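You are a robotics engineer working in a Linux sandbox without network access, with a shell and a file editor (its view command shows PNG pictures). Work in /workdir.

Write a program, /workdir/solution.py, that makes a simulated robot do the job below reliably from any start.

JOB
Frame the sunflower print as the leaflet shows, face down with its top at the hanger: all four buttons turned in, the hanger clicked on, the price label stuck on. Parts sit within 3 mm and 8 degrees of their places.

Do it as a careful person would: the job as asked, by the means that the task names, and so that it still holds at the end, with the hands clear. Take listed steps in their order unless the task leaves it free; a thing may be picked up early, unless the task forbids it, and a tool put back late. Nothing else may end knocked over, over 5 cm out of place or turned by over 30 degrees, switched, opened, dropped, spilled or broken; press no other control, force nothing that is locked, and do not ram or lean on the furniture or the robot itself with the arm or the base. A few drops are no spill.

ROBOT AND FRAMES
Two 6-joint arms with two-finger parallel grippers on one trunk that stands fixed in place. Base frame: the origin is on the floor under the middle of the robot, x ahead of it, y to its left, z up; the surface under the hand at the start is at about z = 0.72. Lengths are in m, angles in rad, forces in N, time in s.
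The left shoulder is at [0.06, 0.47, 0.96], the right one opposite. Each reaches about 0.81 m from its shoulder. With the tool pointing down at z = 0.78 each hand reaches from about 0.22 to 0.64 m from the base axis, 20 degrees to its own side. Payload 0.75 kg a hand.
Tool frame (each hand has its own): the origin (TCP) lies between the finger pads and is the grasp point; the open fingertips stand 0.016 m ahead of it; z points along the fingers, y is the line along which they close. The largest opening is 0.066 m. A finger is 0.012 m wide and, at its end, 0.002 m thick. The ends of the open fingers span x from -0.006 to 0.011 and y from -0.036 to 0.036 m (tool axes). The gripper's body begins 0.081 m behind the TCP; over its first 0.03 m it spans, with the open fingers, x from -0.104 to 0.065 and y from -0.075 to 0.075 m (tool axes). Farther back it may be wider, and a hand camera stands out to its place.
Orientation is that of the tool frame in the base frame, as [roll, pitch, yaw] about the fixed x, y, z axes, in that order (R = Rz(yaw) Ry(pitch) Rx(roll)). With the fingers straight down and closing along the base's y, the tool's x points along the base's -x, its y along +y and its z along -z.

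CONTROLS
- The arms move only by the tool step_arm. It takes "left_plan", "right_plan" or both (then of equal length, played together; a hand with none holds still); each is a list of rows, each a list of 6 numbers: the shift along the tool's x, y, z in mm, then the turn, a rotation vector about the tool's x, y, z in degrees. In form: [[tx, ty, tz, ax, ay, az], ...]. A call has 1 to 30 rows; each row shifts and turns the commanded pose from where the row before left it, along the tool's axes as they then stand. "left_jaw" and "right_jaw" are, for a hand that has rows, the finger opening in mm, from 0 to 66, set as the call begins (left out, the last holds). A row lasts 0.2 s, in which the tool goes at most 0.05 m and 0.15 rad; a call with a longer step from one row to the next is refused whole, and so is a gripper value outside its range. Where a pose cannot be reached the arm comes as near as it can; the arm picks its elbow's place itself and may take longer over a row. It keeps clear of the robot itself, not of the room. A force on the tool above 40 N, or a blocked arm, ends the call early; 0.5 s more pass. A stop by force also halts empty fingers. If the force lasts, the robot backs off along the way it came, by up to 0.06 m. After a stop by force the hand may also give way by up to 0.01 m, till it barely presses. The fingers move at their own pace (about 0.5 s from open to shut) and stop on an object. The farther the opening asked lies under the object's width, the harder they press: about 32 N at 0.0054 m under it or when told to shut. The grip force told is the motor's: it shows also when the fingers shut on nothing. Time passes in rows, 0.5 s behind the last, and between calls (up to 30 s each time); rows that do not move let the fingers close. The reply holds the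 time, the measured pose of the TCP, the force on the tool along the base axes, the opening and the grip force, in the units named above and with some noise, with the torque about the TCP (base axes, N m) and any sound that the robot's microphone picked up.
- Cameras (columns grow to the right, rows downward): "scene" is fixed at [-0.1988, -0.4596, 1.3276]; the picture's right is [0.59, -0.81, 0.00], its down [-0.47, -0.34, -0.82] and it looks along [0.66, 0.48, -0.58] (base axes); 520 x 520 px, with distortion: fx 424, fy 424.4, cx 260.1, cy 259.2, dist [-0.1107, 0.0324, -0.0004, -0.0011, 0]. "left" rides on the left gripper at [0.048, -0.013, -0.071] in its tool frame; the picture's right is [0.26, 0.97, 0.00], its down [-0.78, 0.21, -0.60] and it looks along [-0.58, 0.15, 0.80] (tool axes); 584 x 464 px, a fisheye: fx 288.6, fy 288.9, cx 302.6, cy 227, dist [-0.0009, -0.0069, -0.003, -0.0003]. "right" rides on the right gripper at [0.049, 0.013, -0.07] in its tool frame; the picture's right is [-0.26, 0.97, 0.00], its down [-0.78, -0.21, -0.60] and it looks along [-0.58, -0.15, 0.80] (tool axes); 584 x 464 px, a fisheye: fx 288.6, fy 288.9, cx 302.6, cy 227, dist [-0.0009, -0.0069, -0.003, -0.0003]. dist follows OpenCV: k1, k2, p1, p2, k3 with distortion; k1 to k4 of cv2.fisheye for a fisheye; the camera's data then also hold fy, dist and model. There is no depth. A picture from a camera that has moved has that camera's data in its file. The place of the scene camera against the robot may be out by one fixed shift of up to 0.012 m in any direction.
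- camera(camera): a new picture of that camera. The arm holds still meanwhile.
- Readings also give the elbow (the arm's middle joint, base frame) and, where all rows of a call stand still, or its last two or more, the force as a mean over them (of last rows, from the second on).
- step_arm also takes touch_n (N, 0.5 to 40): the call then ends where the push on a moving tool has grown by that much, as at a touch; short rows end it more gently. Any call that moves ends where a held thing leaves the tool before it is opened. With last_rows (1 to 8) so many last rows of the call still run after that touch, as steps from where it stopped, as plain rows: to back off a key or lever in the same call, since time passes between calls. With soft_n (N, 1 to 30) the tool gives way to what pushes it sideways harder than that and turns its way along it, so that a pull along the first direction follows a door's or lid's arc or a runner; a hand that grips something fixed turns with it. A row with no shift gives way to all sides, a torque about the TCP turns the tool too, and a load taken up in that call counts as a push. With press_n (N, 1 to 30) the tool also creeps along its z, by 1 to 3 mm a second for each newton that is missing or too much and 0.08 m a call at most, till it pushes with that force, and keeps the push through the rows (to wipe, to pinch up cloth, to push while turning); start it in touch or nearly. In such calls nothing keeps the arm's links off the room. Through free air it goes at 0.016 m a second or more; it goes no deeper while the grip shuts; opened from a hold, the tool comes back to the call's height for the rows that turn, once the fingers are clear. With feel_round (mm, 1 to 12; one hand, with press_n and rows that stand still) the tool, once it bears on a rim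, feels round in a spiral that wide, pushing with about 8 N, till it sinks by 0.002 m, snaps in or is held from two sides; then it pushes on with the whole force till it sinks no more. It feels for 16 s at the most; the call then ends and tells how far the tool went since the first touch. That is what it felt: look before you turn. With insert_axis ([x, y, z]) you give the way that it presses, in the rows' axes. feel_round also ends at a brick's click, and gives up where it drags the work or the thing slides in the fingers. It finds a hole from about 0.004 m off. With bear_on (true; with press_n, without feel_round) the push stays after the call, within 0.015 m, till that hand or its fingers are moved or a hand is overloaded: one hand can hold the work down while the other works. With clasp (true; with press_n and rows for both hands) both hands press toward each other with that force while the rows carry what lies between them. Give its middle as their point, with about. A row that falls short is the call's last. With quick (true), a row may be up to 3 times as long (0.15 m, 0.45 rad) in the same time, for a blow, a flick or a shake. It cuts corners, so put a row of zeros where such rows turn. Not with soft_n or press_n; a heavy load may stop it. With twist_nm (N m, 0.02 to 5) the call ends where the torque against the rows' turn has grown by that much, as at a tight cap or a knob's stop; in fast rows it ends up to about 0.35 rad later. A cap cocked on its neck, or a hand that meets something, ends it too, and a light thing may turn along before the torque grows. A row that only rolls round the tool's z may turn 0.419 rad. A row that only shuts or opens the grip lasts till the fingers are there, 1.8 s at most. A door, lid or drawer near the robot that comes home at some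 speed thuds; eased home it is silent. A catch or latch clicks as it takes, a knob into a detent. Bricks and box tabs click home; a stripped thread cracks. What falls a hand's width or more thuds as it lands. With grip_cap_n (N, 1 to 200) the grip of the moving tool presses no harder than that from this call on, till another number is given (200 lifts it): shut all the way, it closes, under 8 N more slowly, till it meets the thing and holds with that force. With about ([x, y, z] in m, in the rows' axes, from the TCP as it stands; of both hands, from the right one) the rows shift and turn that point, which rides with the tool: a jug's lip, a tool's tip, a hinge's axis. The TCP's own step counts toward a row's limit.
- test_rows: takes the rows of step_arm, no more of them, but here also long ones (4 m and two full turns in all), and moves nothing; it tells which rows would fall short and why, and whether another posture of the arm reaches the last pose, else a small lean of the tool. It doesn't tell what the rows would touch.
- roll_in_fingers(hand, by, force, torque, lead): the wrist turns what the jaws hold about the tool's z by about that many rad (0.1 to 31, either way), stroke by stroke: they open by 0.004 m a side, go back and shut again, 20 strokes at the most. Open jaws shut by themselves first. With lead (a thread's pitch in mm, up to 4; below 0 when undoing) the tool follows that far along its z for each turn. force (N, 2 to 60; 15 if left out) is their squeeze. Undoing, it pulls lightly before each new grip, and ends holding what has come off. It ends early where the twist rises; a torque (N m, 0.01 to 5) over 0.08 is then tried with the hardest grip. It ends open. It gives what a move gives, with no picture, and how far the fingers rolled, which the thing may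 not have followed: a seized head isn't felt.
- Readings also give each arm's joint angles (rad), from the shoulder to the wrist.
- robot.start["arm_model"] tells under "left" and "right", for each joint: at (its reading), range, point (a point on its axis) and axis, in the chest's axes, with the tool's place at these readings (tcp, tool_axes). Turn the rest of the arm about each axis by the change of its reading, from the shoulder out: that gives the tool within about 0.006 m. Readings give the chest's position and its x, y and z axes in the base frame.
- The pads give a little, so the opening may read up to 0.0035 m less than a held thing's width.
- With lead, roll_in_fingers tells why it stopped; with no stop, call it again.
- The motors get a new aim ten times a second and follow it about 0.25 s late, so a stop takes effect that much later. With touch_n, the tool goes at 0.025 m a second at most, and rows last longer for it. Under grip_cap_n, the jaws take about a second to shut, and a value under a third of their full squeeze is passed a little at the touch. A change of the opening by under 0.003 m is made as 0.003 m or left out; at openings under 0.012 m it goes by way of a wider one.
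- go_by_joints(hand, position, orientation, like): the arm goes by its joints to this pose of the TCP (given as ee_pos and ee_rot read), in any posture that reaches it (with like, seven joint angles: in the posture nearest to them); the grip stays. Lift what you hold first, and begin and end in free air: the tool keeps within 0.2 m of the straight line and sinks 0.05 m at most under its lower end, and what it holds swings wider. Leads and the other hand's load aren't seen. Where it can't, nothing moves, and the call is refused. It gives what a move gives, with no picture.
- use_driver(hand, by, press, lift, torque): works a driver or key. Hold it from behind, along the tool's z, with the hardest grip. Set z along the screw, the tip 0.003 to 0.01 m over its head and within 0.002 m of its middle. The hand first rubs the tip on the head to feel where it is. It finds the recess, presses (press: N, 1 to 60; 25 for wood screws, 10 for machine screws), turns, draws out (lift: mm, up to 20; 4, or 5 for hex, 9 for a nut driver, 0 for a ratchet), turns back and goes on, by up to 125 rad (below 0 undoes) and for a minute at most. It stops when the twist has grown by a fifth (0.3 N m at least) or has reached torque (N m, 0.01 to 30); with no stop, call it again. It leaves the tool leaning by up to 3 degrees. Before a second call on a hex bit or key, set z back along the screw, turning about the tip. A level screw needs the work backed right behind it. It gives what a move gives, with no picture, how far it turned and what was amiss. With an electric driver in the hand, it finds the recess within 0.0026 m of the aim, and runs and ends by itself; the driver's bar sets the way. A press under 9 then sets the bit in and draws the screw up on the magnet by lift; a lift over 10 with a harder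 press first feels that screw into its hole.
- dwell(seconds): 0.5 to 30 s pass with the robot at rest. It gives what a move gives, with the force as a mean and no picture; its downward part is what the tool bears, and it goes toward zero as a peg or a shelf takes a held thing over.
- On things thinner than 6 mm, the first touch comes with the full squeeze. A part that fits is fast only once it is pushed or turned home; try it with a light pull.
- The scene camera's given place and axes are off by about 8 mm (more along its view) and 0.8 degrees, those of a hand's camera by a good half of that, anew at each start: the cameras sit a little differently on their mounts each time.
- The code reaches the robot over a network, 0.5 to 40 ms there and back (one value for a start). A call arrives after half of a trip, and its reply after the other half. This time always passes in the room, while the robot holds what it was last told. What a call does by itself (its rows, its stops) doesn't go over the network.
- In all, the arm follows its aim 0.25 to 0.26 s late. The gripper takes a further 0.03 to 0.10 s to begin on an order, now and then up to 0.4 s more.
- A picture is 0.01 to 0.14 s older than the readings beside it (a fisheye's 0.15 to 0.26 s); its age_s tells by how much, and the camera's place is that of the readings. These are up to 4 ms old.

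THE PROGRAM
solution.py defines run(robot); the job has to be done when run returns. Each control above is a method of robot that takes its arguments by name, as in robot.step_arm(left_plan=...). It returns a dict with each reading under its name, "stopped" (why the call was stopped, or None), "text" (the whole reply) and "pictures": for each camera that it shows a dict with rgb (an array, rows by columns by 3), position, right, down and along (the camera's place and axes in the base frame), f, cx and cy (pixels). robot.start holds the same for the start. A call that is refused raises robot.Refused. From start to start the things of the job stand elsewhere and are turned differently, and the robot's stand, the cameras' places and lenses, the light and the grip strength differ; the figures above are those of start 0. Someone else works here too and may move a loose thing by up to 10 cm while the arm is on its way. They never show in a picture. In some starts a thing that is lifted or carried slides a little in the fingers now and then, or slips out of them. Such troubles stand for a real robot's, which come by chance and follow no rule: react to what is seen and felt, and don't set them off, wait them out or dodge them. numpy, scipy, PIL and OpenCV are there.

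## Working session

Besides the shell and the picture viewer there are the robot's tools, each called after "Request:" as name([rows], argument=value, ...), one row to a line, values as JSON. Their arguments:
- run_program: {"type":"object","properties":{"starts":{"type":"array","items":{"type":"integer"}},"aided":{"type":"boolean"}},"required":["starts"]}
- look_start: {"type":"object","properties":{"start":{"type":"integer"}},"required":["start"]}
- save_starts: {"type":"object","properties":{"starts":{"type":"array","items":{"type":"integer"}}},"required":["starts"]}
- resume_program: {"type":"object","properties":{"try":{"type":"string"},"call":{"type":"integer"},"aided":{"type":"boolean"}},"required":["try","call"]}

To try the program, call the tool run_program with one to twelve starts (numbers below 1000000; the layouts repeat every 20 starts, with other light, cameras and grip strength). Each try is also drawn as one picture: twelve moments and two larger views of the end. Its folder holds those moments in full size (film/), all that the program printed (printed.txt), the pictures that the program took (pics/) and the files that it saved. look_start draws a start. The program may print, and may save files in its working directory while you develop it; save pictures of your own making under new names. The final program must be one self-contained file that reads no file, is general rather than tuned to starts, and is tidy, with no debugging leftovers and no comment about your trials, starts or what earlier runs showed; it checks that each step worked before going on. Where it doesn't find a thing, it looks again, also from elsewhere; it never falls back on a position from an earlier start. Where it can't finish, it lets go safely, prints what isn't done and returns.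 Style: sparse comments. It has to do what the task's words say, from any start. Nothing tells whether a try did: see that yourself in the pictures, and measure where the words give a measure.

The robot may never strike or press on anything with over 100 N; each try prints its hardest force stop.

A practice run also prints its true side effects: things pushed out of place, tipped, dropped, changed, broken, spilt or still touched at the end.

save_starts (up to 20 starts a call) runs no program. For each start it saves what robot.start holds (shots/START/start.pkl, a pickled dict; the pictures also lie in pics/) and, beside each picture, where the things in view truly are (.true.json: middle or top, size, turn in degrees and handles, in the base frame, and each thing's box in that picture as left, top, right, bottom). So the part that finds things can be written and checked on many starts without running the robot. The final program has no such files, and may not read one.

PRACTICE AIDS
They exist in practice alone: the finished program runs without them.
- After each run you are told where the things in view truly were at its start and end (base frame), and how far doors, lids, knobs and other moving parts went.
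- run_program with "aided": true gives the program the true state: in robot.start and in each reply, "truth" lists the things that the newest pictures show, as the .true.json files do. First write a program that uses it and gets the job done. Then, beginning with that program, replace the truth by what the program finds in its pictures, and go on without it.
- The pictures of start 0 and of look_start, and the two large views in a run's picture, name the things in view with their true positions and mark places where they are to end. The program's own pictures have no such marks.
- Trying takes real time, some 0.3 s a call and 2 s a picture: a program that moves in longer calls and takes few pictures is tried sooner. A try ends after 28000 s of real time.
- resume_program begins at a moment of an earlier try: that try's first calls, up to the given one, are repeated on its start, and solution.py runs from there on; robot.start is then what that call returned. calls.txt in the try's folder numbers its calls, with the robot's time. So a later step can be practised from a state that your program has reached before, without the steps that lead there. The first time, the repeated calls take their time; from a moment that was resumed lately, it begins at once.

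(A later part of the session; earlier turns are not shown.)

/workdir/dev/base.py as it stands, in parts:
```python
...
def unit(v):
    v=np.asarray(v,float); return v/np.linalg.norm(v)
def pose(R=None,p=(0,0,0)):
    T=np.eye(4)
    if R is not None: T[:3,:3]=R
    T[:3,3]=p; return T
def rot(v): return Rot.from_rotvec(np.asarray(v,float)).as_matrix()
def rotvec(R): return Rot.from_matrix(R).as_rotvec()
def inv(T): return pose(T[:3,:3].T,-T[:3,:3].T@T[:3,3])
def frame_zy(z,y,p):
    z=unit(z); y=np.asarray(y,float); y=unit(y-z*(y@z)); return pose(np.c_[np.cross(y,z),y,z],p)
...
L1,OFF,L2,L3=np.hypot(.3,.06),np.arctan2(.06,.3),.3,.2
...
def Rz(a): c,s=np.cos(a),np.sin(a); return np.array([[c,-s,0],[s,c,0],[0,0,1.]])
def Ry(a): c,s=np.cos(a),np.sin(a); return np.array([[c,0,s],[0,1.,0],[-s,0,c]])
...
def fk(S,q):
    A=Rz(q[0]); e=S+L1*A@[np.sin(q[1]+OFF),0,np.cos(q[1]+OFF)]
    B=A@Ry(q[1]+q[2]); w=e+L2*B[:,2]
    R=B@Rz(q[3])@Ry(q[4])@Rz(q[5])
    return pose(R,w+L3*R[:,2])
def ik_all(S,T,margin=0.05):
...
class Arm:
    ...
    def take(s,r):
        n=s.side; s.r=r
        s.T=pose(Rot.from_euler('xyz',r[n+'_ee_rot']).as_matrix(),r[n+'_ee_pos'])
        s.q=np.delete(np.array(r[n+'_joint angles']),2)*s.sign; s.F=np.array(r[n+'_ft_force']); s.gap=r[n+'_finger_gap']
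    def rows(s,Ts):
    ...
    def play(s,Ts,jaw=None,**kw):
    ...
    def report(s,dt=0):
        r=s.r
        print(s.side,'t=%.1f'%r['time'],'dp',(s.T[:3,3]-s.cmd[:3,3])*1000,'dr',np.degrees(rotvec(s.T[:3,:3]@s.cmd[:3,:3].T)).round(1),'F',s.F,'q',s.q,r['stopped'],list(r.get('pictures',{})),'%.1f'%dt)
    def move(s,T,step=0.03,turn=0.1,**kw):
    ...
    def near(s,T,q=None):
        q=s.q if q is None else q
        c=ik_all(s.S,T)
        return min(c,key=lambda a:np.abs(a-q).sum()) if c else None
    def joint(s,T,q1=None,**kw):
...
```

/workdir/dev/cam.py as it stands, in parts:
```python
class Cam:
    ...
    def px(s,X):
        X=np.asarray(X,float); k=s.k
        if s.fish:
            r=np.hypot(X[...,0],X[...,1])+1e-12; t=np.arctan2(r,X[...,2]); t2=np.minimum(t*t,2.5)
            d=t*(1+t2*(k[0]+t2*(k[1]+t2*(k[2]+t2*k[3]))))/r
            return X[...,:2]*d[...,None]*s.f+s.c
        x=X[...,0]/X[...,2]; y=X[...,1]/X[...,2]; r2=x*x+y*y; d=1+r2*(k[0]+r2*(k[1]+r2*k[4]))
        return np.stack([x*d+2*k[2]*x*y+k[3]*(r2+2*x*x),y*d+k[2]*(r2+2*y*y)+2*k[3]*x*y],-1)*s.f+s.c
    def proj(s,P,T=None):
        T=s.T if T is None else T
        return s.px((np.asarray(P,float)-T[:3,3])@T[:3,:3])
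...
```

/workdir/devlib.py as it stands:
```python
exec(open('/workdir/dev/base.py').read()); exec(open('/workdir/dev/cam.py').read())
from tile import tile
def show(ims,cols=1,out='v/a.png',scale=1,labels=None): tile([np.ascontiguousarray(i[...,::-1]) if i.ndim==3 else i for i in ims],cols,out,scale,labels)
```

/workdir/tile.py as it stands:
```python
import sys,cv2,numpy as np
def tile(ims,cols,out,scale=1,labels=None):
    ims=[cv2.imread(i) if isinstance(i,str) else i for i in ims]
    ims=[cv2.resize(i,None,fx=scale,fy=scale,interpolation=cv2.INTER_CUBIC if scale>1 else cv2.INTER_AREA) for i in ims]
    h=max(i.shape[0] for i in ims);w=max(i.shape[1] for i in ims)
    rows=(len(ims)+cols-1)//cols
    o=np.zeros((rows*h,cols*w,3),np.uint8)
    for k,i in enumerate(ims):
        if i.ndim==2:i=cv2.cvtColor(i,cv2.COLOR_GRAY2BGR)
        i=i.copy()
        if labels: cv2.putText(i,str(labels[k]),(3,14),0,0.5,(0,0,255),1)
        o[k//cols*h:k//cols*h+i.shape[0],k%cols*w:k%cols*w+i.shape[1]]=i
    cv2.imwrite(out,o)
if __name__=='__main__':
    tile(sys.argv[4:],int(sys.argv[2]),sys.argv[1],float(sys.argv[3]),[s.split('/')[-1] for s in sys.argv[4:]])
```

View /workdir/v/a.png

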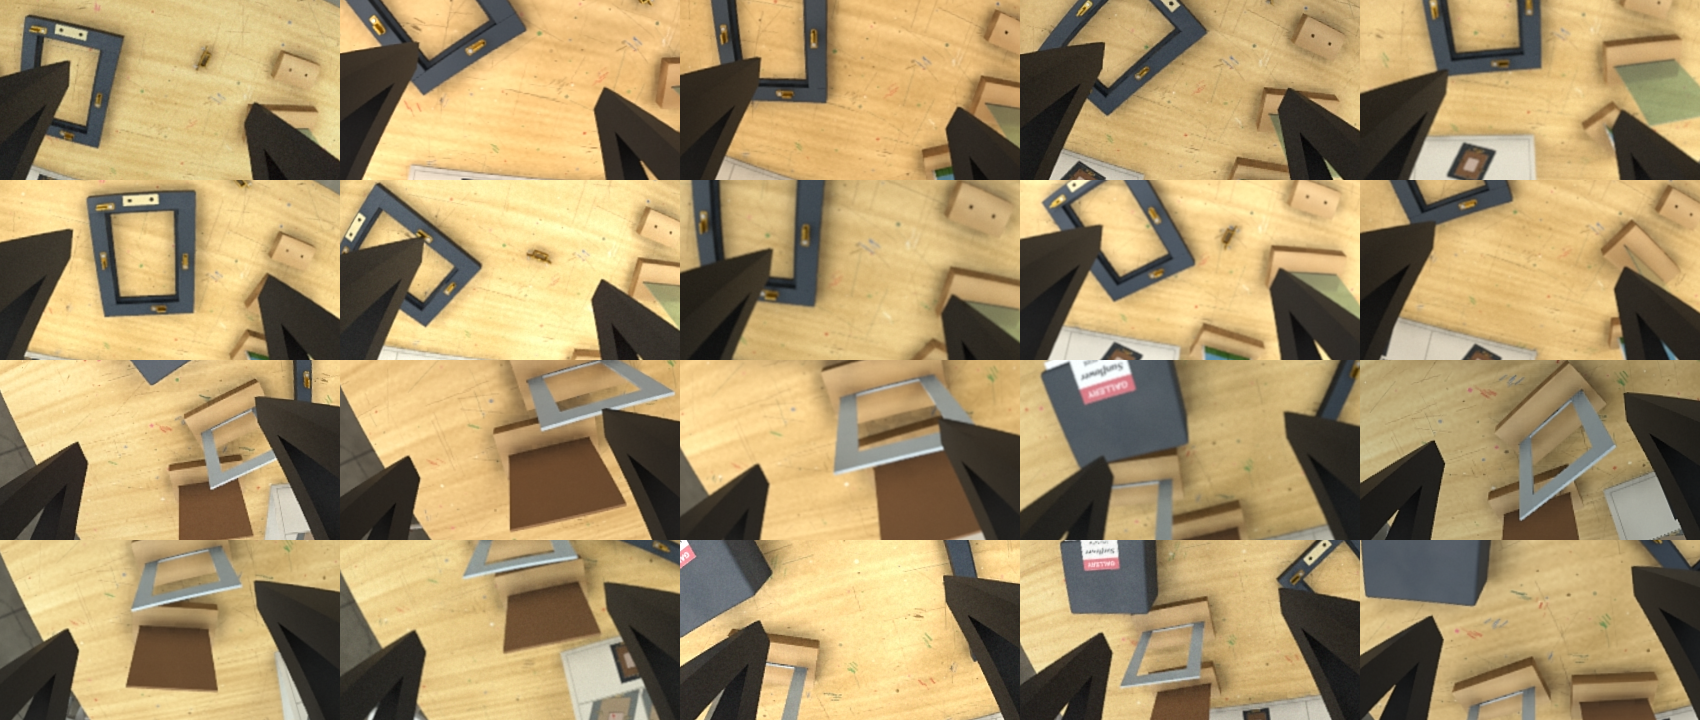

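```bash
cd /workdir; cat > dev/edge.py <<'E'
def rect(w,h,z,cx=0,cy=0):
    c=[(cx-w/2,cy-h/2,z),(cx+w/2,cy-h/2,z),(cx+w/2,cy+h/2,z),(cx-w/2,cy+h/2,z)]
    return [(c[i],c[(i+1)%4]) for i in range(4)]
def along(edges,step,trim=0.001):
    P=[];D=[];I=[]
    for i,(a,b) in enumerate(edges):
        a=np.array(a,float);b=np.array(b,float);l=np.linalg.norm(b-a);d=(b-a)/l
        n=max(2,int(l/step)); s=np.linspace(min(trim,l/4),l-min(trim,l/4),n)
        P.append(a+s[:,None]*d);D.append(np.tile(d,(n,1)));I.append(np.full(n,i))
    return np.concatenate(P),np.concatenate(D),np.concatenate(I)
def hidden(P,eye,lo,hi,eps=2e-4):
    d=eye-P; d=np.where(np.abs(d)<1e-9,1e-9,d)
    a=(lo[None]+eps-P[:,None])/d[:,None]; b=(hi[None]-eps-P[:,None])/d[:,None]
    t0=np.minimum(a,b).max(2); t1=np.maximum(a,b).min(2)
    return ((t1>np.maximum(t0,0))&(t0<1)).any(1)
def sample(img,uv):
    uv=uv.astype(np.float32)
    return cv2.remap(img,uv[...,0],uv[...,1],cv2.INTER_LINEAR,borderMode=cv2.BORDER_REPLICATE)
def profiles(cam,img,X,Xd,reach):
    uv=cam.px(X); t=cam.px(Xd)-uv; t/=np.linalg.norm(t,axis=1,keepdims=True)+1e-12
    n=np.c_[t[:,1],-t[:,0]]; s=np.arange(-reach-1.5,reach+1.51,0.5)
    g=uv[:,None]+s[None,:,None]*n[:,None]
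    p=sum(sample(img,g+k*t[:,None]) for k in (-1.2,0,1.2))/3
    return uv,n,s,p
def peaks(g,s,k=3):
    m=(g[:,1:-1]>=g[:,:-2])&(g[:,1:-1]>g[:,2:]); v=np.where(m,g[:,1:-1],0)
    i=np.argsort(-v,1)[:,:k]; r=np.arange(len(g))[:,None]
    a,b,c=g[r,i],g[r,i+1],g[r,i+2]
    off=np.clip(0.5*(a-c)/np.minimum(a-2*b+c,-1e-6),-1,1)
    return s[i+1]+off*(s[1]-s[0]),v[r,i]
def edges_at(cam,img,X,Xd,reach,sign=None):
    uv,n,s,p=profiles(cam,img,X,Xd,reach)
    d=p[:,4:]-p[:,:-4]
    if d.ndim==2: d=d[...,None]
    g=np.sqrt((d*d).mean(2))
    if sign is not None: g=np.where(d.mean(2)*sign[:,None]>=0,g,0)
    o,v=peaks(g,s[2:-2])
    return uv,n,o,v
def nudge(T,x): return T@pose(rot(x[3:6]),x[:3])
def apply(T,P): return np.asarray(P)@T[:3,:3].T+T[:3,3]
E
cat >> devlib.py <<'E'
exec(open('/workdir/dev/edge.py').read())
from scipy.optimize import least_squares
def TT(r,n): return pose(Rot.from_euler('xyz',r[n+'_ee_rot']).as_matrix(),r[n+'_ee_pos'])
def draw(im,uv,col=(255,0,0),scale=1):
    for u,v in uv:
        if np.isfinite(u) and abs(u)<5000 and abs(v)<5000: cv2.circle(im,(int(round(((u+.5)*scale-.5)*8)),int(round(((v+.5)*scale-.5)*8))),6,col,-1,cv2.LINE_AA,3)
    return im
E
cat > t1.py <<'E'
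from devlib import *
log=pickle.load(open('runs/005_start13/log.pkl','rb'))
F=pose(Rz(np.radians(-92)),[0.389,-0.051,0.72])
def model(g):
    W,H,w,h,w2,h2,zl,pw,ph,py=g*1e-3
    E=rect(W,H,.016)+rect(W,H,0)+rect(w,h,.016)+rect(w2,h2,zl)+rect(w2,h2,0)+rect(pw,ph,.0162,0,py)
    lo=[];hi=[]
    for (a,b,z) in [(w,h,.016),(w2,h2,zl)]:
        lo+=[[-W/2,-H/2,0],[a/2,-H/2,0],[-W/2,-H/2,0],[-W/2,b/2,0]]; hi+=[[-a/2,H/2,z],[W/2,H/2,z],[W/2,-b/2,z],[W/2,H/2,z]]
    return E,np.array(lo),np.array(hi)
def pts(E,N=None):
    N=[40,50]*10+[14,5]*2
    P=[];D=[];I=[]
    for i,((a,b),n) in enumerate(zip(E,N)):
        a=np.array(a);b=np.array(b);s=np.linspace(.03,.97,n)[:,None];P.append(a+s*(b-a));D.append(np.tile(unit(b-a),(n,1)));I+=[i]*n
    return np.concatenate(P),np.concatenate(D),np.array(I)
g=np.array([151,201,105,155,94,144,5,46,13,-89.])
obs=[]
def fmask(rgb):
    f=cv2.GaussianBlur(rgb.astype(np.float32),(0,0),1.5); m=((f.max(2)<75)&(f[...,2]<f[...,0]*1.12)).astype(np.uint8)
    m=cv2.morphologyEx(m,cv2.MORPH_OPEN,np.ones((9,9),np.uint8)); return cv2.dilate(m,np.ones((11,11),np.uint8))
for l in log:
    if l[0]!='err': continue
    c=Cam(l[2]['pictures'][l[1]]); img=c.rgb.astype(np.float32); f=cv2.GaussianBlur(img,(0,0),2)
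    dark=((f.max(2)<110)&(f[...,2]>f[...,0]*1.1)).astype(np.float32)
    P=along(rect(.128,.178,.016),.004)[0]; uv=c.proj(apply(F,P))
    best=max(((sample(cv2.GaussianBlur(dark,(0,0),4),(uv+[du,dv])[None]).mean(),du,dv) for du in range(-40,41,8) for dv in range(-40,41,8)))
    T=inv(c.T@pose(rot([best[2]/289,-best[1]/289,0])))@F
    obs.append([c,img,fmask(c.rgb),T,l])
def meas(o,reach,use):
    c,img,m,T,l=o; E,lo,hi=model(g); P,D,I=pts(E)
    uv,n,off,v=edges_at(c,img,apply(T,P),apply(T,P+D*1e-3),reach)
    ok=~hidden(P,inv(T)[:3,3],lo,hi)&(sample(m,uv[None])[0]==0)&(v[:,0]>use)&(uv[:,1]>3)&(uv[:,1]<460)
    return ok,uv+n*off[:,:1],n,np.minimum(v[:,0]/60,1)
for o in obs:
    for reach in [12,8,5,3,2]:
        ok,t,n,w=meas(o,reach,40); P=pts(model(g)[0])[0]
        r=least_squares(lambda x:(((o[0].px(apply(nudge(o[3],x),P))-t)*n).sum(1)*w)[ok],np.zeros(6),loss='cauchy',f_scale=reach/4,x_scale=[1,1,1,10,10,10])
        o[3]=nudge(o[3],r.x)
for it in range(5):
    M=[meas(o,3 if it<3 else 1.5,10) for o in obs]
    def res(x):
        gg=np.r_[x[0],201.,x[1:9]]; P=pts(model(gg)[0])[0]
        return np.concatenate([(((o[0].px(apply(nudge(o[3],x[9+6*i:15+6*i]*1e-3),P))-t)*n).sum(1)*w)[ok] for i,(o,(ok,t,n,w)) in enumerate(zip(obs,M))])
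    r=least_squares(res,np.r_[g[0],g[2:],np.zeros(6*len(obs))],loss='cauchy',f_scale=0.4,max_nfev=4)
    g=np.r_[r.x[0],201,r.x[1:9]]; print(g.round(2),np.median(np.abs(r.fun)))
    for i,o in enumerate(obs): o[3]=nudge(o[3],r.x[9+6*i:15+6*i]*1e-3)
pickle.dump([(o[4][1],o[4][3],o[0].T,o[3]) for o in obs],open('err13.pkl','wb'))
for o in obs:
    Tc=F@inv(o[3]); n=o[4][1]; Tt=TT(o[4][3],n); C=inv(Tt)@o[0].T; Tr=Tc@inv(C)
    print(n,((Tr[:3,3]-Tt[:3,3])*1000).round(1),np.degrees(rotvec(Tr[:3,:3]@Tt[:3,:3].T)).round(1),np.degrees(rotvec(Tt[:3,:3].T@Tr[:3,:3])).round(1),np.delete(o[4][3][n+'_joint angles'],2))
ims=[]
for o in obs[:2]:
    E,lo,hi=model(g); P=pts(E)[0]; P=P[~hidden(P,inv(o[3])[:3,3],lo,hi)]
    ims.append(draw(cv2.resize(o[0].rgb,None,fx=3,fy=3,interpolation=cv2.INTER_CUBIC),o[0].px(apply(o[3],P)),scale=3)[50:900,500:1400])
show(ims,2)
E
time python3 t1.py
```

```text
[158.88 201.   104.81 154.73  92.39 142.8    1.71  54.79  10.46 -89.93] 0.3966810692149893
[158.88 201.   104.81 154.73  92.39 142.8    1.71  54.79  10.46 -89.93] 0.3706250935787212
[158.88 201.   104.81 154.73  92.39 142.8    1.71  54.79  10.46 -89.93] 0.3706250935787212
[156.55 201.   104.59 154.44  93.15 142.69  -0.44  54.69   1.29 -94.34] 0.23791505814104408
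[152.62 201.   104.08 154.03  92.44 142.52   0.77  50.44  -2.52 -95.98] 0.2327123756612408
left [ 5.  -1.8 -1.8] [ 0.  -0.1 -1.9] [0.1 0.4 1.8] [0.963 0.635 1.255 0.218 1.086 0.325]
left [-0.6  0.1 -3.7] [ 0.5 -0.4 -1.5] [-0.6 -0.2  1.5] [ 1.283  0.466  1.698 -0.895  0.862 -0.689]
left [ 2.6  4.2 -6.8] [-0.5  0.3 -1.5] [-1.4 -0.1  0.9] [ 0.979  0.473  1.597 -0.099  0.456 -2.786]
left [-0.8 -1.2 -3.2] [ 1.3 -0.2 -1.1] [-0.1  0.2  1.7] [ 1.412  0.717  1.295 -0.958  1.243 -1.049]
left [-2.8 -3.  -4.8] [-0.1 -0.9 -1.4] [-0.9  0.1  1.4] [ 0.951  0.86   0.766 -0.002  1.536 -0.822]
left [-1.7  4.8 -6.5] [-0.8 -1.5 -1.5] [0.6 0.3 2.2] [0.808 0.862 0.909 0.52  1.14  2.014]
left [-0.8 -2.2 -4.3] [ 0.7 -0.2 -1.8] [-0.8 -0.3  1.8] [ 1.3    0.599  1.59   2.155 -0.895  2.34 ]
left [ 3.1  0.2 -5.6] [-1.4 -0.5 -1.6] [0.5 0.  2.1] [0.693 1.038 0.663 0.667 1.62  0.164]
left [  1.4 -25.2  18.9] [ 9.7  0.7 -1.9] [ 3.8 -8.4  3.7] [0.871 0.44  1.672 0.407 0.408 2.813]
left [ 1.2 11.1 -6.8] [-3.  -1.3 -1.5] [2.4 0.9 2.6] [0.864 0.97  0.571 0.429 1.497 1.415]
left [ 0.2 -0.5 -4.6] [ 0.5 -0.1 -1.6] [-0.5 -0.2  1.6] [ 1.248  0.616  1.36  -0.658  1.1   -0.963]
left [ 3.6 -4.4 -4.5] [ 0.1  0.3 -1.9] [0.2 0.6 1.8] [ 0.897  0.897  0.677  0.192  1.648 -0.218]
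left [ 6.5  1.5 -1.7] [ 0.1  0.7 -1.8] [-0.3  0.9  1.7] [1.065 0.873 0.888 0.063 1.25  1.269]
left [ -5.8 -45.9  12.8] [15.4 -2.5 -1.5] [  0.7 -15.6  -0.6] [0.688 0.805 1.051 0.738 1.129 1.888]
right [ 1.6  2.9 -5.3] [ 0.7 -1.9 -0.2] [-0.  -1.9 -0.7] [0.618 0.499 1.485 0.536 1.274 0.091]
right [-1.4  0.1  0. ] [-0.9 -1.6 -0.4] [-1.6 -0.2 -0.9] [ 1.241  0.332  2.135  1.464 -0.536  1.463]
right [ 2.1  6.2 -4.2] [-0.4 -1.3 -0.1] [-0.1 -1.3  0.1] [0.883 0.757 0.911 0.223 1.529 1.232]
right [-1.  11.2 -1.4] [ 1.1 -1.   1.2] [ 1.3 -1.2 -0.7] [ 1.037  0.396  1.784 -0.396  0.846 -0.449]
right [-0.6 10.3 -0.7] [0.7 0.5 1.6] [ 0.9 -1.3 -0.9] [ 1.271  0.634  1.442 -0.737  1.293 -0.703]
right [ 15.4  -2.  -30.8] [ 8.1 -1.4  0.9] [ 0.7 -8.3 -0.3] [ 0.887  0.346  1.7   -0.049  1.009 -0.579]
right [ 1.   6.4 -1.8] [1.8 1.  1.4] [ 2.2 -1.2 -0.5] [ 1.122  0.632  1.354 -0.578  1.148 -1.655]
right [ 0.8 -2.1 -1.2] [-0.1 -1.7 -0.2] [-0.6 -1.3 -0.9] [0.709 0.11  2.169 1.012 0.559 0.38 ]
right [ 5.9 -1.7 -5.5] [ 2.5 -0.1  0.1] [-2.2 -0.7 -1. ] [0.792 0.915 0.782 0.284 1.691 0.506]
right [-6.   4.4  1.3] [ 1.1 -1.3  1. ] [-1.5  0.8 -1.1] [ 1.11   0.136  2.037 -0.328  0.4    2.363]
right [-4.2  5.2 -3.4] [ 2.1 -1.6  0.8] [ 2.6  0.8 -0.1] [ 0.965  0.705  1.192 -0.279  1.236 -1.745]
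right [-0.6  5.5  2.9] [0.8 0.2 1.2] [-0.   1.3 -0.6] [ 1.192  0.23   1.888 -0.513  0.572  2.707]
right [ 7.2 40.4 18.6] [-15.1   0.1   0.2] [15.1 -0.3  0.9] [0.75  0.393 1.824 0.613 0.731 0.344]
right [ 9.4  9.8 -3.7] [-0.5  0.9  0.3] [-0.3  1.  -0.3] [ 0.897  0.93   0.642  0.051  1.869 -0.007]
real	0m16.159s
user	0m15.959s
sys	0m0.615s
```

View /workdir/v/a.png

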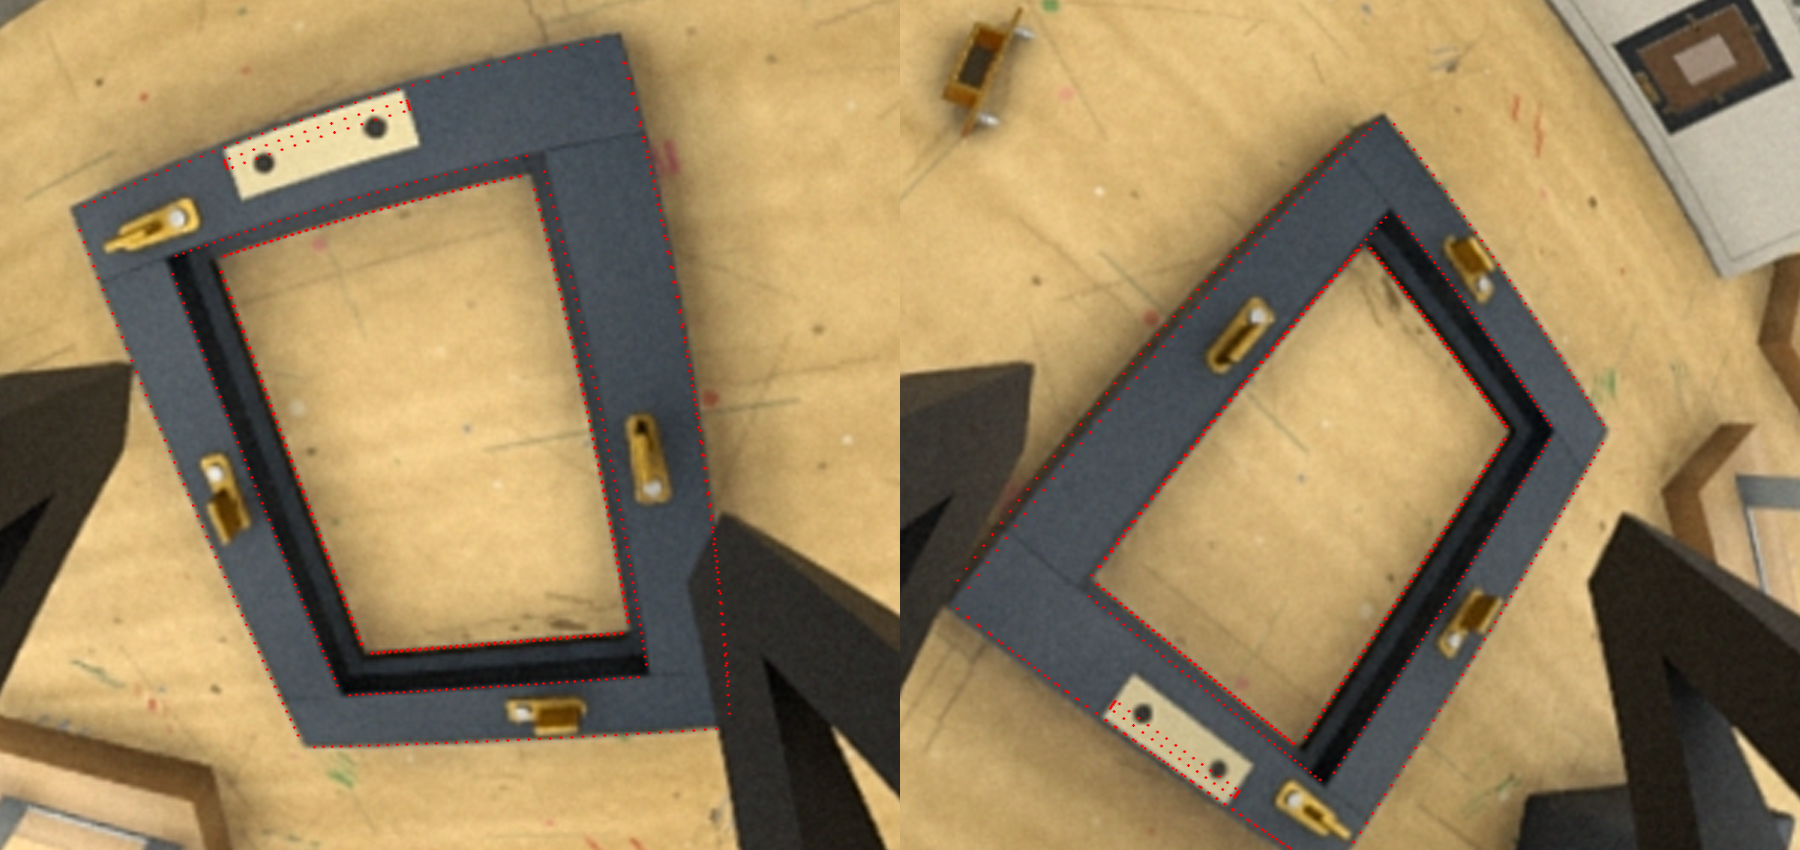

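```bash
cd /workdir; cat >> dev/edge.py <<'E'
def solve(res,n,scale,iters=3,step=1e-5,prior=None):
    x=np.zeros(n)
    for _ in range(iters):
        r=res(x); J=np.stack([(res(x+step*e)-r)/step for e in np.eye(n)],1)
        w=1/(1+(r/scale)**2); A=J.T@(J*w[:,None]); b=J.T@(r*w)
        if prior is not None: A=A+np.diag(prior**-2.); b=b+x*prior**-2.
        x=x-np.linalg.solve(A+1e-9*np.eye(n),b)
    return x,A
E
python3 - <<'E'
s=open('t1.py').read()
a=s.index('def meas'); b=s.index('pickle.dump')
s=s[:a]+'''def meas(o,reach,use):
    c,img,m,T,l=o; E,lo,hi=model(g); P,D,I=pts(E); eye=inv(T)[:3,3]
    out=((eye-P)*np.c_[D[:,1],-D[:,0],0*D[:,0]]).sum(1)/np.linalg.norm(eye-P,axis=1); k=I//4
    sign=np.choose(k,[np.where(out>0,1,-1),-1,np.where(out<0,-1,1),np.where(out<0,-1,1),1,1])
    uv,n,off,v=edges_at(c,img,apply(T,P),apply(T,P+D*1e-3),reach,sign)
    ok=~hidden(P,eye,lo,hi)&(sample(m,uv[None])[0]==0)&(v[:,0]>use)&(uv[:,1]>3)&(uv[:,1]<460)
    ok&=~((k==0)&(out>-0.02)&(out<0.2))&~((k==2)&(out<0.0)&(out>-0.2))&~((k==3)&(out<0.0)&(out>-0.7))
    return ok,uv+n*off[:,:1],n,np.minimum(v[:,0]/30,1)
for o in obs:
    for reach in [14,10,8,5,3,2]:
        ok,t,n,w=meas(o,reach,40); P=pts(model(g)[0])[0]
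        x,_=solve(lambda x:(((o[0].px(apply(nudge(o[3],x),P))-t)*n).sum(1)*w)[ok],6,reach/4,prior=np.r_[[.003]*3,[.01]*3] if reach>5 else None)
        o[3]=nudge(o[3],x)
for it in range(7):
    M=[meas(o,3 if it<4 else 1.5,6) for o in obs]
    def res(x):
        gg=g+1e3*np.r_[x[0],0,x[1:9]]; P=pts(model(gg)[0])[0]
        return np.concatenate([(((o[0].px(apply(nudge(o[3],x[9+6*i:15+6*i]),P))-t)*n).sum(1)*w)[ok] for i,(o,(ok,t,n,w)) in enumerate(zip(obs,M))])
    x,_=solve(res,9+6*len(obs),0.5,2)
    print((g+1e3*np.r_[x[0],0,x[1:9]]).round(2),np.median(np.abs(res(x)))); g=g+1e3*np.r_[x[0],0,x[1:9]]
    for i,o in enumerate(obs): o[3]=nudge(o[3],x[9+6*i:15+6*i])
'''+s[b:]
s=s.replace("[151,201,105,155,94,144,5,46,13,-89.]","[151,201,105,155,93,143,4,46,14,-90.]")
open('t1.py','w').write(s)
E
time python3 t1.py
```

```text
[150.95 201.   103.28 153.15  92.   141.95   5.16  48.36  14.15 -91.6 ] 0.1111806102194196
[150.9  201.   103.26 153.12  91.98 141.88   5.44  48.32  14.23 -91.62] 0.10485477593779872
[150.89 201.   103.26 153.12  91.98 141.87   5.47  48.32  14.23 -91.61] 0.10340285017440744
[150.89 201.   103.26 153.12  91.98 141.87   5.47  48.32  14.23 -91.61] 0.1036819532803882
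[150.87 201.   103.32 153.14  91.98 141.88   5.67  48.31  14.23 -91.6 ] 0.09921694773170885
[150.87 201.   103.32 153.14  91.98 141.88   5.68  48.31  14.24 -91.6 ] 0.0993647505601889
[150.87 201.   103.32 153.14  91.98 141.88   5.68  48.31  14.24 -91.6 ] 0.09916679458463173
left [ 4.2 -4.2 -5.3] [ 0.3 -0.8 -1.6] [-0.5 -0.1  1.8] [0.963 0.635 1.255 0.218 1.086 0.325]
left [-0.9 -4.6 -6.6] [ 1.2 -1.  -1.2] [-0.4  0.7  1.8] [ 1.283  0.466  1.698 -0.895  0.862 -0.689]
left [-3.   0.5 -7.5] [ 0.6 -1.4 -1.4] [0.3 0.4 2. ] [ 0.979  0.473  1.597 -0.099  0.456 -2.786]
left [-0.3 -1.8 -7.9] [ 1.3 -0.8 -1.1] [-0.3  0.9  1.7] [ 1.412  0.717  1.295 -0.958  1.243 -1.049]
left [-1.5 -5.6 -5.3] [ 0.5 -0.6 -1.6] [-0.5  0.6  1.6] [ 0.951  0.86   0.766 -0.002  1.536 -0.822]
left [-0.   3.3 -8.3] [-0.3 -0.9 -1.6] [-0.  -0.   1.8] [0.808 0.862 0.909 0.52  1.14  2.014]
left [-1.1 -4.7 -7.2] [ 1.  -0.8 -1.5] [-0.6  0.4  1.8] [ 1.3    0.599  1.59   2.155 -0.895  2.34 ]
left [ 2.1 -5.1 -6. ] [-0.2 -0.8 -1.5] [-0.7  0.3  1.5] [0.693 1.038 0.663 0.667 1.62  0.164]
left [-3.2 -0.3 -7.5] [ 0.6 -1.4 -1.4] [0.3 0.1 2.1] [0.871 0.44  1.672 0.407 0.408 2.813]
left [ 3.1  2.2 -7.7] [-0.3 -0.7 -1.6] [-0.1 -0.2  1.7] [0.864 0.97  0.571 0.429 1.497 1.415]
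left [-1.2 -3.8 -6.9] [ 1.2 -0.7 -1.3] [-0.3  0.8  1.7] [ 1.248  0.616  1.36  -0.658  1.1   -0.963]
left [ 0.9 -5.7 -5.4] [ 0.4 -0.5 -1.6] [-0.7  0.4  1.5] [ 0.897  0.897  0.677  0.192  1.648 -0.218]
left [ 5.6  0.7 -5.7] [ 0.5 -0.4 -1.7] [-0.4 -0.2  1.7] [1.065 0.873 0.888 0.063 1.25  1.269]
left [-0.6  1.1 -8.4] [-0.1 -1.  -1.5] [-0.2 -0.3  1.8] [0.688 0.805 1.051 0.738 1.129 1.888]
right [ 1.4  3.7 -6.6] [ 0.2 -2.  -0.3] [ 0.5 -1.9 -0.5] [0.618 0.499 1.485 0.536 1.274 0.091]
right [-1.8  0.4 -2.6] [-0.9 -2.2 -0.5] [-2.1  0.  -1.2] [ 1.241  0.332  2.135  1.464 -0.536  1.463]
right [-0.3  2.  -5.6] [ 0.8 -2.1  0. ] [-1.4 -1.6 -0.4] [0.883 0.757 0.911 0.223 1.529 1.232]
right [-0.3 12.2 -1.4] [ 0.7 -0.9  1.2] [ 1.  -0.9 -0.9] [ 1.037  0.396  1.784 -0.396  0.846 -0.449]
right [-1.7 11.9 -4.6] [ 0.4 -0.4  1.3] [ 1.2 -0.3 -0.6] [ 1.271  0.634  1.442 -0.737  1.293 -0.703]
right [ 1.9 10.  -2. ] [ 0.7 -1.3  0.8] [ 1.2 -0.8 -0.8] [ 0.887  0.346  1.7   -0.049  1.009 -0.579]
right [-5.5 10.6 -4.9] [ 0.2 -1.2  1.2] [ 0.9  1.3 -0.7] [ 1.122  0.632  1.354 -0.578  1.148 -1.655]
right [ 1.4  1.1 -5.1] [-0.6 -2.1 -0.5] [-0.3 -1.9 -1. ] [0.709 0.11  2.169 1.012 0.559 0.38 ]
right [ 0.8  3.6 -7.1] [ 0.5 -1.9 -0.1] [ 0.  -2.  -0.1] [0.792 0.915 0.782 0.284 1.691 0.506]
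right [-4.   5.5 -2.3] [ 0.8 -1.6  1. ] [-1.6  0.5 -1.2] [ 1.11   0.136  2.037 -0.328  0.4    2.363]
right [-4.1 10.  -4. ] [ 0.3 -1.4  0.9] [ 1.   1.3 -0.6] [ 0.965  0.705  1.192 -0.279  1.236 -1.745]
right [-4.7  5.3 -3. ] [ 0.7 -1.4  1.2] [-1.4  0.8 -1.2] [ 1.192  0.23   1.888 -0.513  0.572  2.707]
right [ 2.8  2.5 -4.7] [ 0.2 -2.1 -0.1] [-0.2 -1.9 -0.9] [0.75  0.393 1.824 0.613 0.731 0.344]
right [ 1.6  6.1 -6.6] [ 0.7 -1.5  0.2] [ 0.8 -1.5  0. ] [ 0.897  0.93   0.642  0.051  1.869 -0.007]
real	0m17.345s
user	0m17.370s
sys	0m0.418s
```

```bash
cd /workdir; cat > t2.py <<'E'
from devlib import *
H=pickle.load(open('runs/005_start13/hyst.pkl','rb'))
S=np.array([.06,.47,.96])
for j in range(3):
    h=[x for x in H if x[0]==j]
    qs=[min(ik_all(S,x[3]),key=lambda a:np.abs(a-x[2]).sum()) for x in h]
    print(j,' '.join('%5.1f'%((q[j]-h[0][1][j])*1000+5) for q in qs))
D=pickle.load(open('err13.pkl','rb'))
F=pose(Rz(np.radians(-92)),[0.389,-0.051,0.72])
def grav(S,q):
    # torque from unit masses
    A=Rz(q[0]); e=S+L1*A@[np.sin(q[1]+OFF),0,np.cos(q[1]+OFF)]; B=A@Ry(q[1]+q[2]); w=e+L2*B[:,2]; C=B@Rz(q[3]); R=C@Ry(q[4])@Rz(q[5])
    m=[(0.8,S+.65*(e-S)),(0.75,e+.55*(w-e)),(0.85,w+R@[-0.008,0,0.085])]
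    ax=[(A[:,2],S,0),(A[:,1],S,0),(A[:,1],e,1),(B[:,2],w,2),(C[:,1],w,2),(R[:,2],w,2)]
    return np.array([sum(a@np.cross(p-o,[0,0,-9.8*k]) for k,p in m[i:]) for a,o,i in ax])
for side in ['left','right']:
    S=np.array([.06,.47 if side=='left' else -.47,.96]); sg=np.array([-1,1,1,-1,1,-1.]) if side=='left' else np.ones(6)
    d=[]
    for n,r,Tc,T in D:
        if n!=side: continue
        Tt=TT(r,n); q0=np.delete(r[n+'_joint angles'],2)*sg; q=min(ik_all(S,Tt,0),key=lambda a:np.abs(a-q0).sum())
        d.append((q,inv(Tt)@Tc,F@inv(T),grav(S,q)))
    for name,use in [('off',0),('off+comp',1),('off+comp+lash',2)]:
        def res(x):
            out=[]
            for q,C,Tc,g in d:
                dq=x[:6]+(use>0)*x[12:18]*g+(use>1)*x[18:24]*np.tanh(g/0.01)
                E=inv(fk(S,q+dq)@nudge(C,x[6:12])@pose(None,[0,0,.2]))@nudge(F,np.r_[x[24:26],0,0,0,x[26]])@inv(F)@Tc@pose(None,[0,0,.2])
                out+=list(E[:3,3]/.0005)+list(rotvec(E[:3,:3])/.002)
            return np.array(out)
        x,A=solve(res,27,3,8,prior=np.r_[[.02]*6,[.003]*3,[.005]*3,.01,.003,.005,.02,.02,.02,[.01]*6,.0004,.0004,.005])
        r=res(x).reshape(-1,6)
        print(side,name,'rms mm',(r[:,:3].std(0)*.5).round(2),'deg',np.degrees(r[:,3:].std(0)*.002).round(2)); print('  ',(x*1000).round(1))
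    for (q,C,Tc,g),rr in zip(d,r): print(g.round(2),(rr[:3]*.5).round(1),np.degrees(rr[3:]*.002).round(2))
E
python3 t2.py
cat > dev/e3.py <<'E'
def run(robot):
    L=Arm(robot,'left'); L.report=lambda *a:None
    rng=np.random.default_rng(1)
    T0=frame_zy([0.85,0,-0.5],[0,0,1],[0.38,0.02,0.86])
    L.joint(T0); q0=L.near(L.cmd); print(q0)
    def err(q): return ' '.join('%5.1f'%v for v in (L.near(L.T)-q)*1000)+'  | '+' '.join('%5.1f'%v for v in (L.T[:3,3]-fk(L.S,q)[:3,3])*1000)
    def P(qs): L.play([fk(L.S,q) for q in qs])
    d=np.array([1,-1,-1,1,1,1.])
    db=np.array([.006,.02,.008,.008,.008,.008])
    for name,prof in [('fast',[4,4,0]),('slow',[4,4,3.5,3,2.5,2,1.5,1,.5,0]),('degauss',[2,2,-1.7,-1.7,1.4,1.4,-1.2,-1.2,1,1,-.8,-.8,.6,.6,-.4,-.4,0]),('degauss1',[3,-2.8,2.6,-2.4,2.2,-2,1.8,-1.6,1.4,-1.2,1,-.8,.6,-.4,0])]:
        print(name)
        for k in range(6):
            q=q0+rng.uniform(-.004,.004,6)
            P([q+a*d*db for a in prof]); e=err(q)
            if k==5:
                print(e); P([q]*3); print(err(q)); robot.dwell(seconds=4); P([q]); e=err(q)
            print(e)
    print('pulse')
    q=L.near(L.cmd)
    for a in [.6,.8,1,1.2,1.4,1.4,1.4,1.6,1.6,2,-.6,-.8,-1,-1.2,-1.4,-1.4,-1.4,-1.6,-2]:
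        P([q+a*d*db,q]); print('%4.1f'%a,err(q))
E
cat dev/base.py dev/e3.py > solution.py
```

```text
0   2.9   7.4  11.8  20.8  21.6  26.9  34.1  39.8  40.0  33.6  30.7  26.6  19.0  14.5   9.7   2.4   0.3  -3.3  -3.4  -0.8
1  14.0  13.7  13.2  12.6  13.0  13.0  13.6  22.5  22.3  24.1  24.1  24.2  24.2  23.9  23.5  22.3  18.4  15.0  13.0  11.8
2   3.9   6.0  11.6  16.9  22.3  22.8  29.9  32.9  33.1  33.5  31.9  21.9  22.0  17.6  14.3   9.6   5.0   1.5  -1.0  -0.9
left off rms mm [0.39 0.31 0.35] deg [0.11 0.12 0.04]
   [-2.   1.8 -3.   8.   2.3 27.2 -1.9  2.   7.6  3.9  2.   4.1  0.   0.   0.   0.   0.   0.   0.   0.   0.   0.   0.   0.   0.2  0.2 -4.3]
left off+comp rms mm [0.37 0.33 0.33] deg [0.1  0.12 0.04]
   [-2.2  3.8  5.   8.4  2.8 26.3 -1.8  2.   7.6  3.8  1.9  3.9  0.  -0.2 -2.5 -0.4 -2.3 -0.6  0.   0.   0.   0.   0.   0.   0.3  0.2 -3.8]
left off+comp+lash rms mm [0.37 0.33 0.33] deg [0.1  0.12 0.04]
   [-2.2  3.1  4.9  8.4  2.8 26.3 -1.8  2.   7.5  3.8  1.9  3.9  0.  -0.2 -2.8  0.5 -2.9 -0.2  0.   0.8  1.2 -0.3  0.2 -0.1  0.3  0.2 -3.8]
[ 0.    8.4   3.71  0.1   0.17 -0.02] [ 0.3 -0.2 -0. ] [-0.27 -0.08 -0.07]
[ 0.    7.2   3.3  -0.3  -0.02  0.03] [-0.2 -0.3 -0. ] [0.04 0.06 0.  ]
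[ 0.    7.55  3.62 -0.01  0.36  0.01] [ 0.   0.5 -0.2] [ 0.13 -0.12 -0.06]
[ 0.    8.43  3.41 -0.46 -0.15  0.01] [-0.5  0.2  0.8] [0.09 0.08 0.03]
[ 0.    9.26  3.74  0.05  0.03 -0.  ] [0.1 0.1 0.1] [-0.02  0.    0.05]
[0.   9.31 3.78 0.27 0.1  0.  ] [0.  0.1 0.2] [0.1  0.   0.05]
[ 0.    7.76  3.22 -0.33  0.09  0.02] [ 0.  -0.   0.1] [-0.06  0.08 -0.01]
[ 0.    9.64  3.64  0.43 -0.07 -0.04] [-0.4  0.7 -0.2] [0.03 0.08 0.  ]
[0.   7.32 3.55 0.1  0.32 0.01] [ 0.5 -0.  -0.4] [ 0.04 -0.29 -0.08]
[ 0.    9.63  3.79  0.23  0.08 -0.01] [0.5 0.2 0.1] [ 0.06 -0.21 -0.02]
[ 0.    8.14  3.53 -0.3   0.02  0.02] [-0.2 -0.1  0.4] [0.04 0.02 0.03]
[ 0.    9.36  3.72  0.15  0.01 -0.01] [-0.3  0.1 -0. ] [-0.02  0.1   0.04]
[ 0.    9.32  3.75 -0.02  0.11 -0.01] [ 0.7 -0.5  0. ] [-0.06  0.03  0.05]
[0.   9.03 3.69 0.37 0.02 0.01] [-0.5 -0.6 -0.6] [-0.16  0.11  0.02]
right off rms mm [0.61 0.61 0.44] deg [0.15 0.08 0.07]
   [ 13.4  -2.6   4.4 -17.  -27.5  -9.4  -1.7   1.4   5.7  -0.2   3.5   2.3   0.    0.    0.    0.    0.    0.    0.    0.    0.    0.    0.    0.   -0.6   0.7
  19.1]
right off+comp rms mm [0.53 0.44 0.43] deg [0.18 0.09 0.05]
   [ 13.5  -5.8   4.4 -16.6 -26.8  -8.8  -1.8   1.4   5.7  -1.2   3.2   2.1   0.    0.4   0.1  -2.9  -6.4  -2.7   0.    0.    0.    0.    0.    0.   -0.5   0.6
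  18.5]
right off+comp+lash rms mm [0.53 0.43 0.43] deg [0.18 0.09 0.05]
   [ 13.5  -4.7   3.7 -16.6 -26.9  -8.5  -1.8   1.4   5.7  -1.3   3.2   2.1   0.    0.4   0.1  -1.1  -6.    1.1   0.   -1.2   0.9  -0.5  -0.1  -0.3  -0.4   0.6
  18.4]
[ 0.    7.49  3.42 -0.3  -0.05  0.03] [ 0.3  0.5 -0.6] [-0.11  0.03  0.03]
[0.   5.88 2.68 0.23 0.33 0.03] [0.2 0.1 0.6] [0.07 0.02 0.1 ]
[ 0.    8.86  3.68 -0.09 -0.02  0.  ] [-0.3 -0.9 -0.5] [-0.13  0.25  0.  ]
[ 0.    6.75  3.2   0.13  0.11 -0.02] [-0.2 -0.3  0. ] [ 0.18 -0.02  0.01]
[ 0.    7.9   3.21  0.36 -0.16 -0.02] [ 0.6 -0.3  0.6] [ 0.16 -0.05  0.  ]
[ 0.    6.69  3.42 -0.01  0.12 -0.01] [-0.4  0.2 -0.1] [0.09 0.05 0.  ]
[ 0.    8.1   3.42  0.27 -0.04  0.01] [-0.   0.3  0.9] [ 0.44 -0.01  0.03]
[ 0.    5.09  3.18 -0.2   0.05  0.04] [ 1.5  0.4 -0.3] [-0.04 -0.02  0.04]
[ 0.    9.26  3.57 -0.17 -0.11  0.01] [-0.1 -0.4 -0.5] [-0.22 -0.09 -0.09]
[0.   5.49 3.42 0.12 0.31 0.04] [-0.7 -0.1 -0.1] [-0.15 -0.01 -0.  ]
[ 0.    8.49  3.51  0.11 -0.01  0.  ] [-0.2  0.1  0.3] [ 0.28 -0.08 -0.04]
[0.   6.08 3.46 0.2  0.19 0.04] [-0.6  0.1  0.2] [-0.12  0.08  0.  ]
[ 0.    6.73  3.2  -0.18  0.12  0.03] [0.4 0.6 0. ] [-0.03  0.07  0.05]
[ 0.    9.31  3.57 -0.03 -0.15  0.  ] [ 0.2 -0.6 -0.1] [-0.11 -0.1  -0.11]
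```

Request:
run_program(starts=[13])

```text
start 13: the program crashed; ended at 4 s after 2 calls; force stops 0; side effects: none; picture: runs/006_start13/film.png
truly, at the start (base frame, m): picture frame middle [0.389, -0.051, 0.728], turned -92.0 degrees; glass pane middle [0.464, 0.325, 0.802], turned -95.0 degrees; window mat middle [0.522, -0.261, 0.802], turned -108.0 degrees; sunflower print middle [0.587, 0.413, 0.802], turned -66.0 degrees; backing board middle [0.68, -0.268, 0.802], turned -79.0 degrees; price label middle [0.297, -0.309, 0.795], turned -60.0 degrees; picture hanger middle [0.408, 0.113, 0.725], turned -155.0 degrees; left turn button middle [0.393, 0.009, 0.741], turned to 0.0 degrees (shut 0.0, open 90.0); label feeder middle [0.337, -0.286, 0.757], turned -60.0 degrees; bottom turn button middle [0.475, -0.034, 0.741], turned to 0.0 degrees (shut 0.0, open 90.0); top turn button middle [0.301, -0.101, 0.741], turned to 0.0 degrees (shut 0.0, open 90.0); right turn button middle [0.385, -0.112, 0.741], turned to 0.0 degrees (shut 0.0, open 90.0); sheet holder middle [0.521, -0.261, 0.731], turned -108.0 degrees; hanger block middle [0.34, 0.34, 0.729], turned -90.0 degrees; sheet holder middle [0.466, 0.325, 0.731], turned -95.0 degrees; framing leaflet middle [0.725, 0.045, 0.853], turned -90.0 degrees
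truly, at the end (base frame, m): picture frame middle [0.389, -0.051, 0.728], turned -92.0 degrees; glass pane middle [0.464, 0.325, 0.802], turned -95.0 degrees; window mat middle [0.522, -0.261, 0.802], turned -108.0 degrees; sunflower print middle [0.587, 0.413, 0.802], turned -66.0 degrees; backing board middle [0.68, -0.268, 0.802], turned -79.0 degrees; price label middle [0.297, -0.309, 0.795], turned -60.0 degrees; picture hanger middle [0.408, 0.113, 0.725], turned -155.0 degrees; left turn button middle [0.393, 0.009, 0.741], turned to 0.0 degrees (shut 0.0, open 90.0); bottom turn button middle [0.475, -0.034, 0.741], turned to 0.0 degrees (shut 0.0, open 90.0); right turn button middle [0.385, -0.112, 0.741], turned to 0.0 degrees (shut 0.0, open 90.0); top turn button middle [0.301, -0.101, 0.741], turned to 0.0 degrees (shut 0.0, open 90.0); label feeder middle [0.337, -0.286, 0.757], turned -60.0 degrees; sheet holder middle [0.521, -0.261, 0.731], turned -108.0 degrees; framing leaflet middle [0.725, 0.045, 0.853], turned -90.0 degrees; sheet holder middle [0.466, 0.325, 0.731], turned -95.0 degrees; hanger block middle [0.34, 0.34, 0.729], turned -90.0 degrees
truly, parts that move: left turn button turns from 0 (shut) to 90 (open) degrees: 0 at the start, 0 to 0 on the way, 0 at the end; bottom turn button turns from 0 (shut) to 90 (open) degrees: 0 at the start, 0 to 0 on the way, 0 at the end; top turn button turns from 0 (shut) to 90 (open) degrees: 0 at the start, 0 to 0 on the way, 0 at the end; right turn button turns from 0 (shut) to 90 (open) degrees: 0 at the start, 0 to 0 on the way, 0 at the end
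[-1.2538  0.7046  1.5447  1.3014  1.0153 -0.5143]
fast
Traceback (most recent call last):
  File "solution.py", line 108, in run
    P([q+a*d*db for a in prof]); e=err(q)
    ~^^^^^^^^^^^^^^^^^^^^^^^^^^
  File "solution.py", line 101, in P
    def P(qs): L.play([fk(L.S,q) for q in qs])
               ~~~~~~^^^^^^^^^^^^^^^^^^^^^^^^^
  File "solution.py", line 62, in play
    r=s.robot.step_arm(**a,**kw); s.take(r); s.cmd=part[-1]
Refused: row 1 steps farther than a row can; nothing moved
```

```bash
cd /workdir; cat $(ls -d runs/* | tail -1)/printed.txt | head -40
```

```text
[-1.2538  0.7046  1.5447  1.3014  1.0153 -0.5143]
fast
Traceback (most recent call last):
  File "solution.py", line 108, in run
    P([q+a*d*db for a in prof]); e=err(q)
    ~^^^^^^^^^^^^^^^^^^^^^^^^^^
  File "solution.py", line 101, in P
    def P(qs): L.play([fk(L.S,q) for q in qs])
               ~~~~~~^^^^^^^^^^^^^^^^^^^^^^^^^
  File "solution.py", line 62, in play
    r=s.robot.step_arm(**a,**kw); s.take(r); s.cmd=part[-1]
Refused: row 1 steps farther than a row can; nothing moved
```

```bash
cd /workdir; sed -i "s/('fast',\[4,4,0\])/('fast',[2,3.5,3.5,2,0])/; s/('slow',\[4,4,3.5,3,2.5,2,1.5,1,.5,0\])/('slow',[2,3,3,2.5,2,1.5,1.2,.9,.6,.3,0])/; s/('degauss',\[2,2,/('degauss',[2,2,0,/; s/('degauss1',\[3,-2.8,2.6,-2.4,2.2,-2,/('degauss1',[2,-2,/; s/def P(qs): L.play(\[fk(L.S,q) for q in qs\])/def P(qs): L.play([fk(L.S,q) for q in qs],quick=True)/" dev/e3.py; cat dev/base.py dev/e3.py > solution.py
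```

```text
(no output)
```

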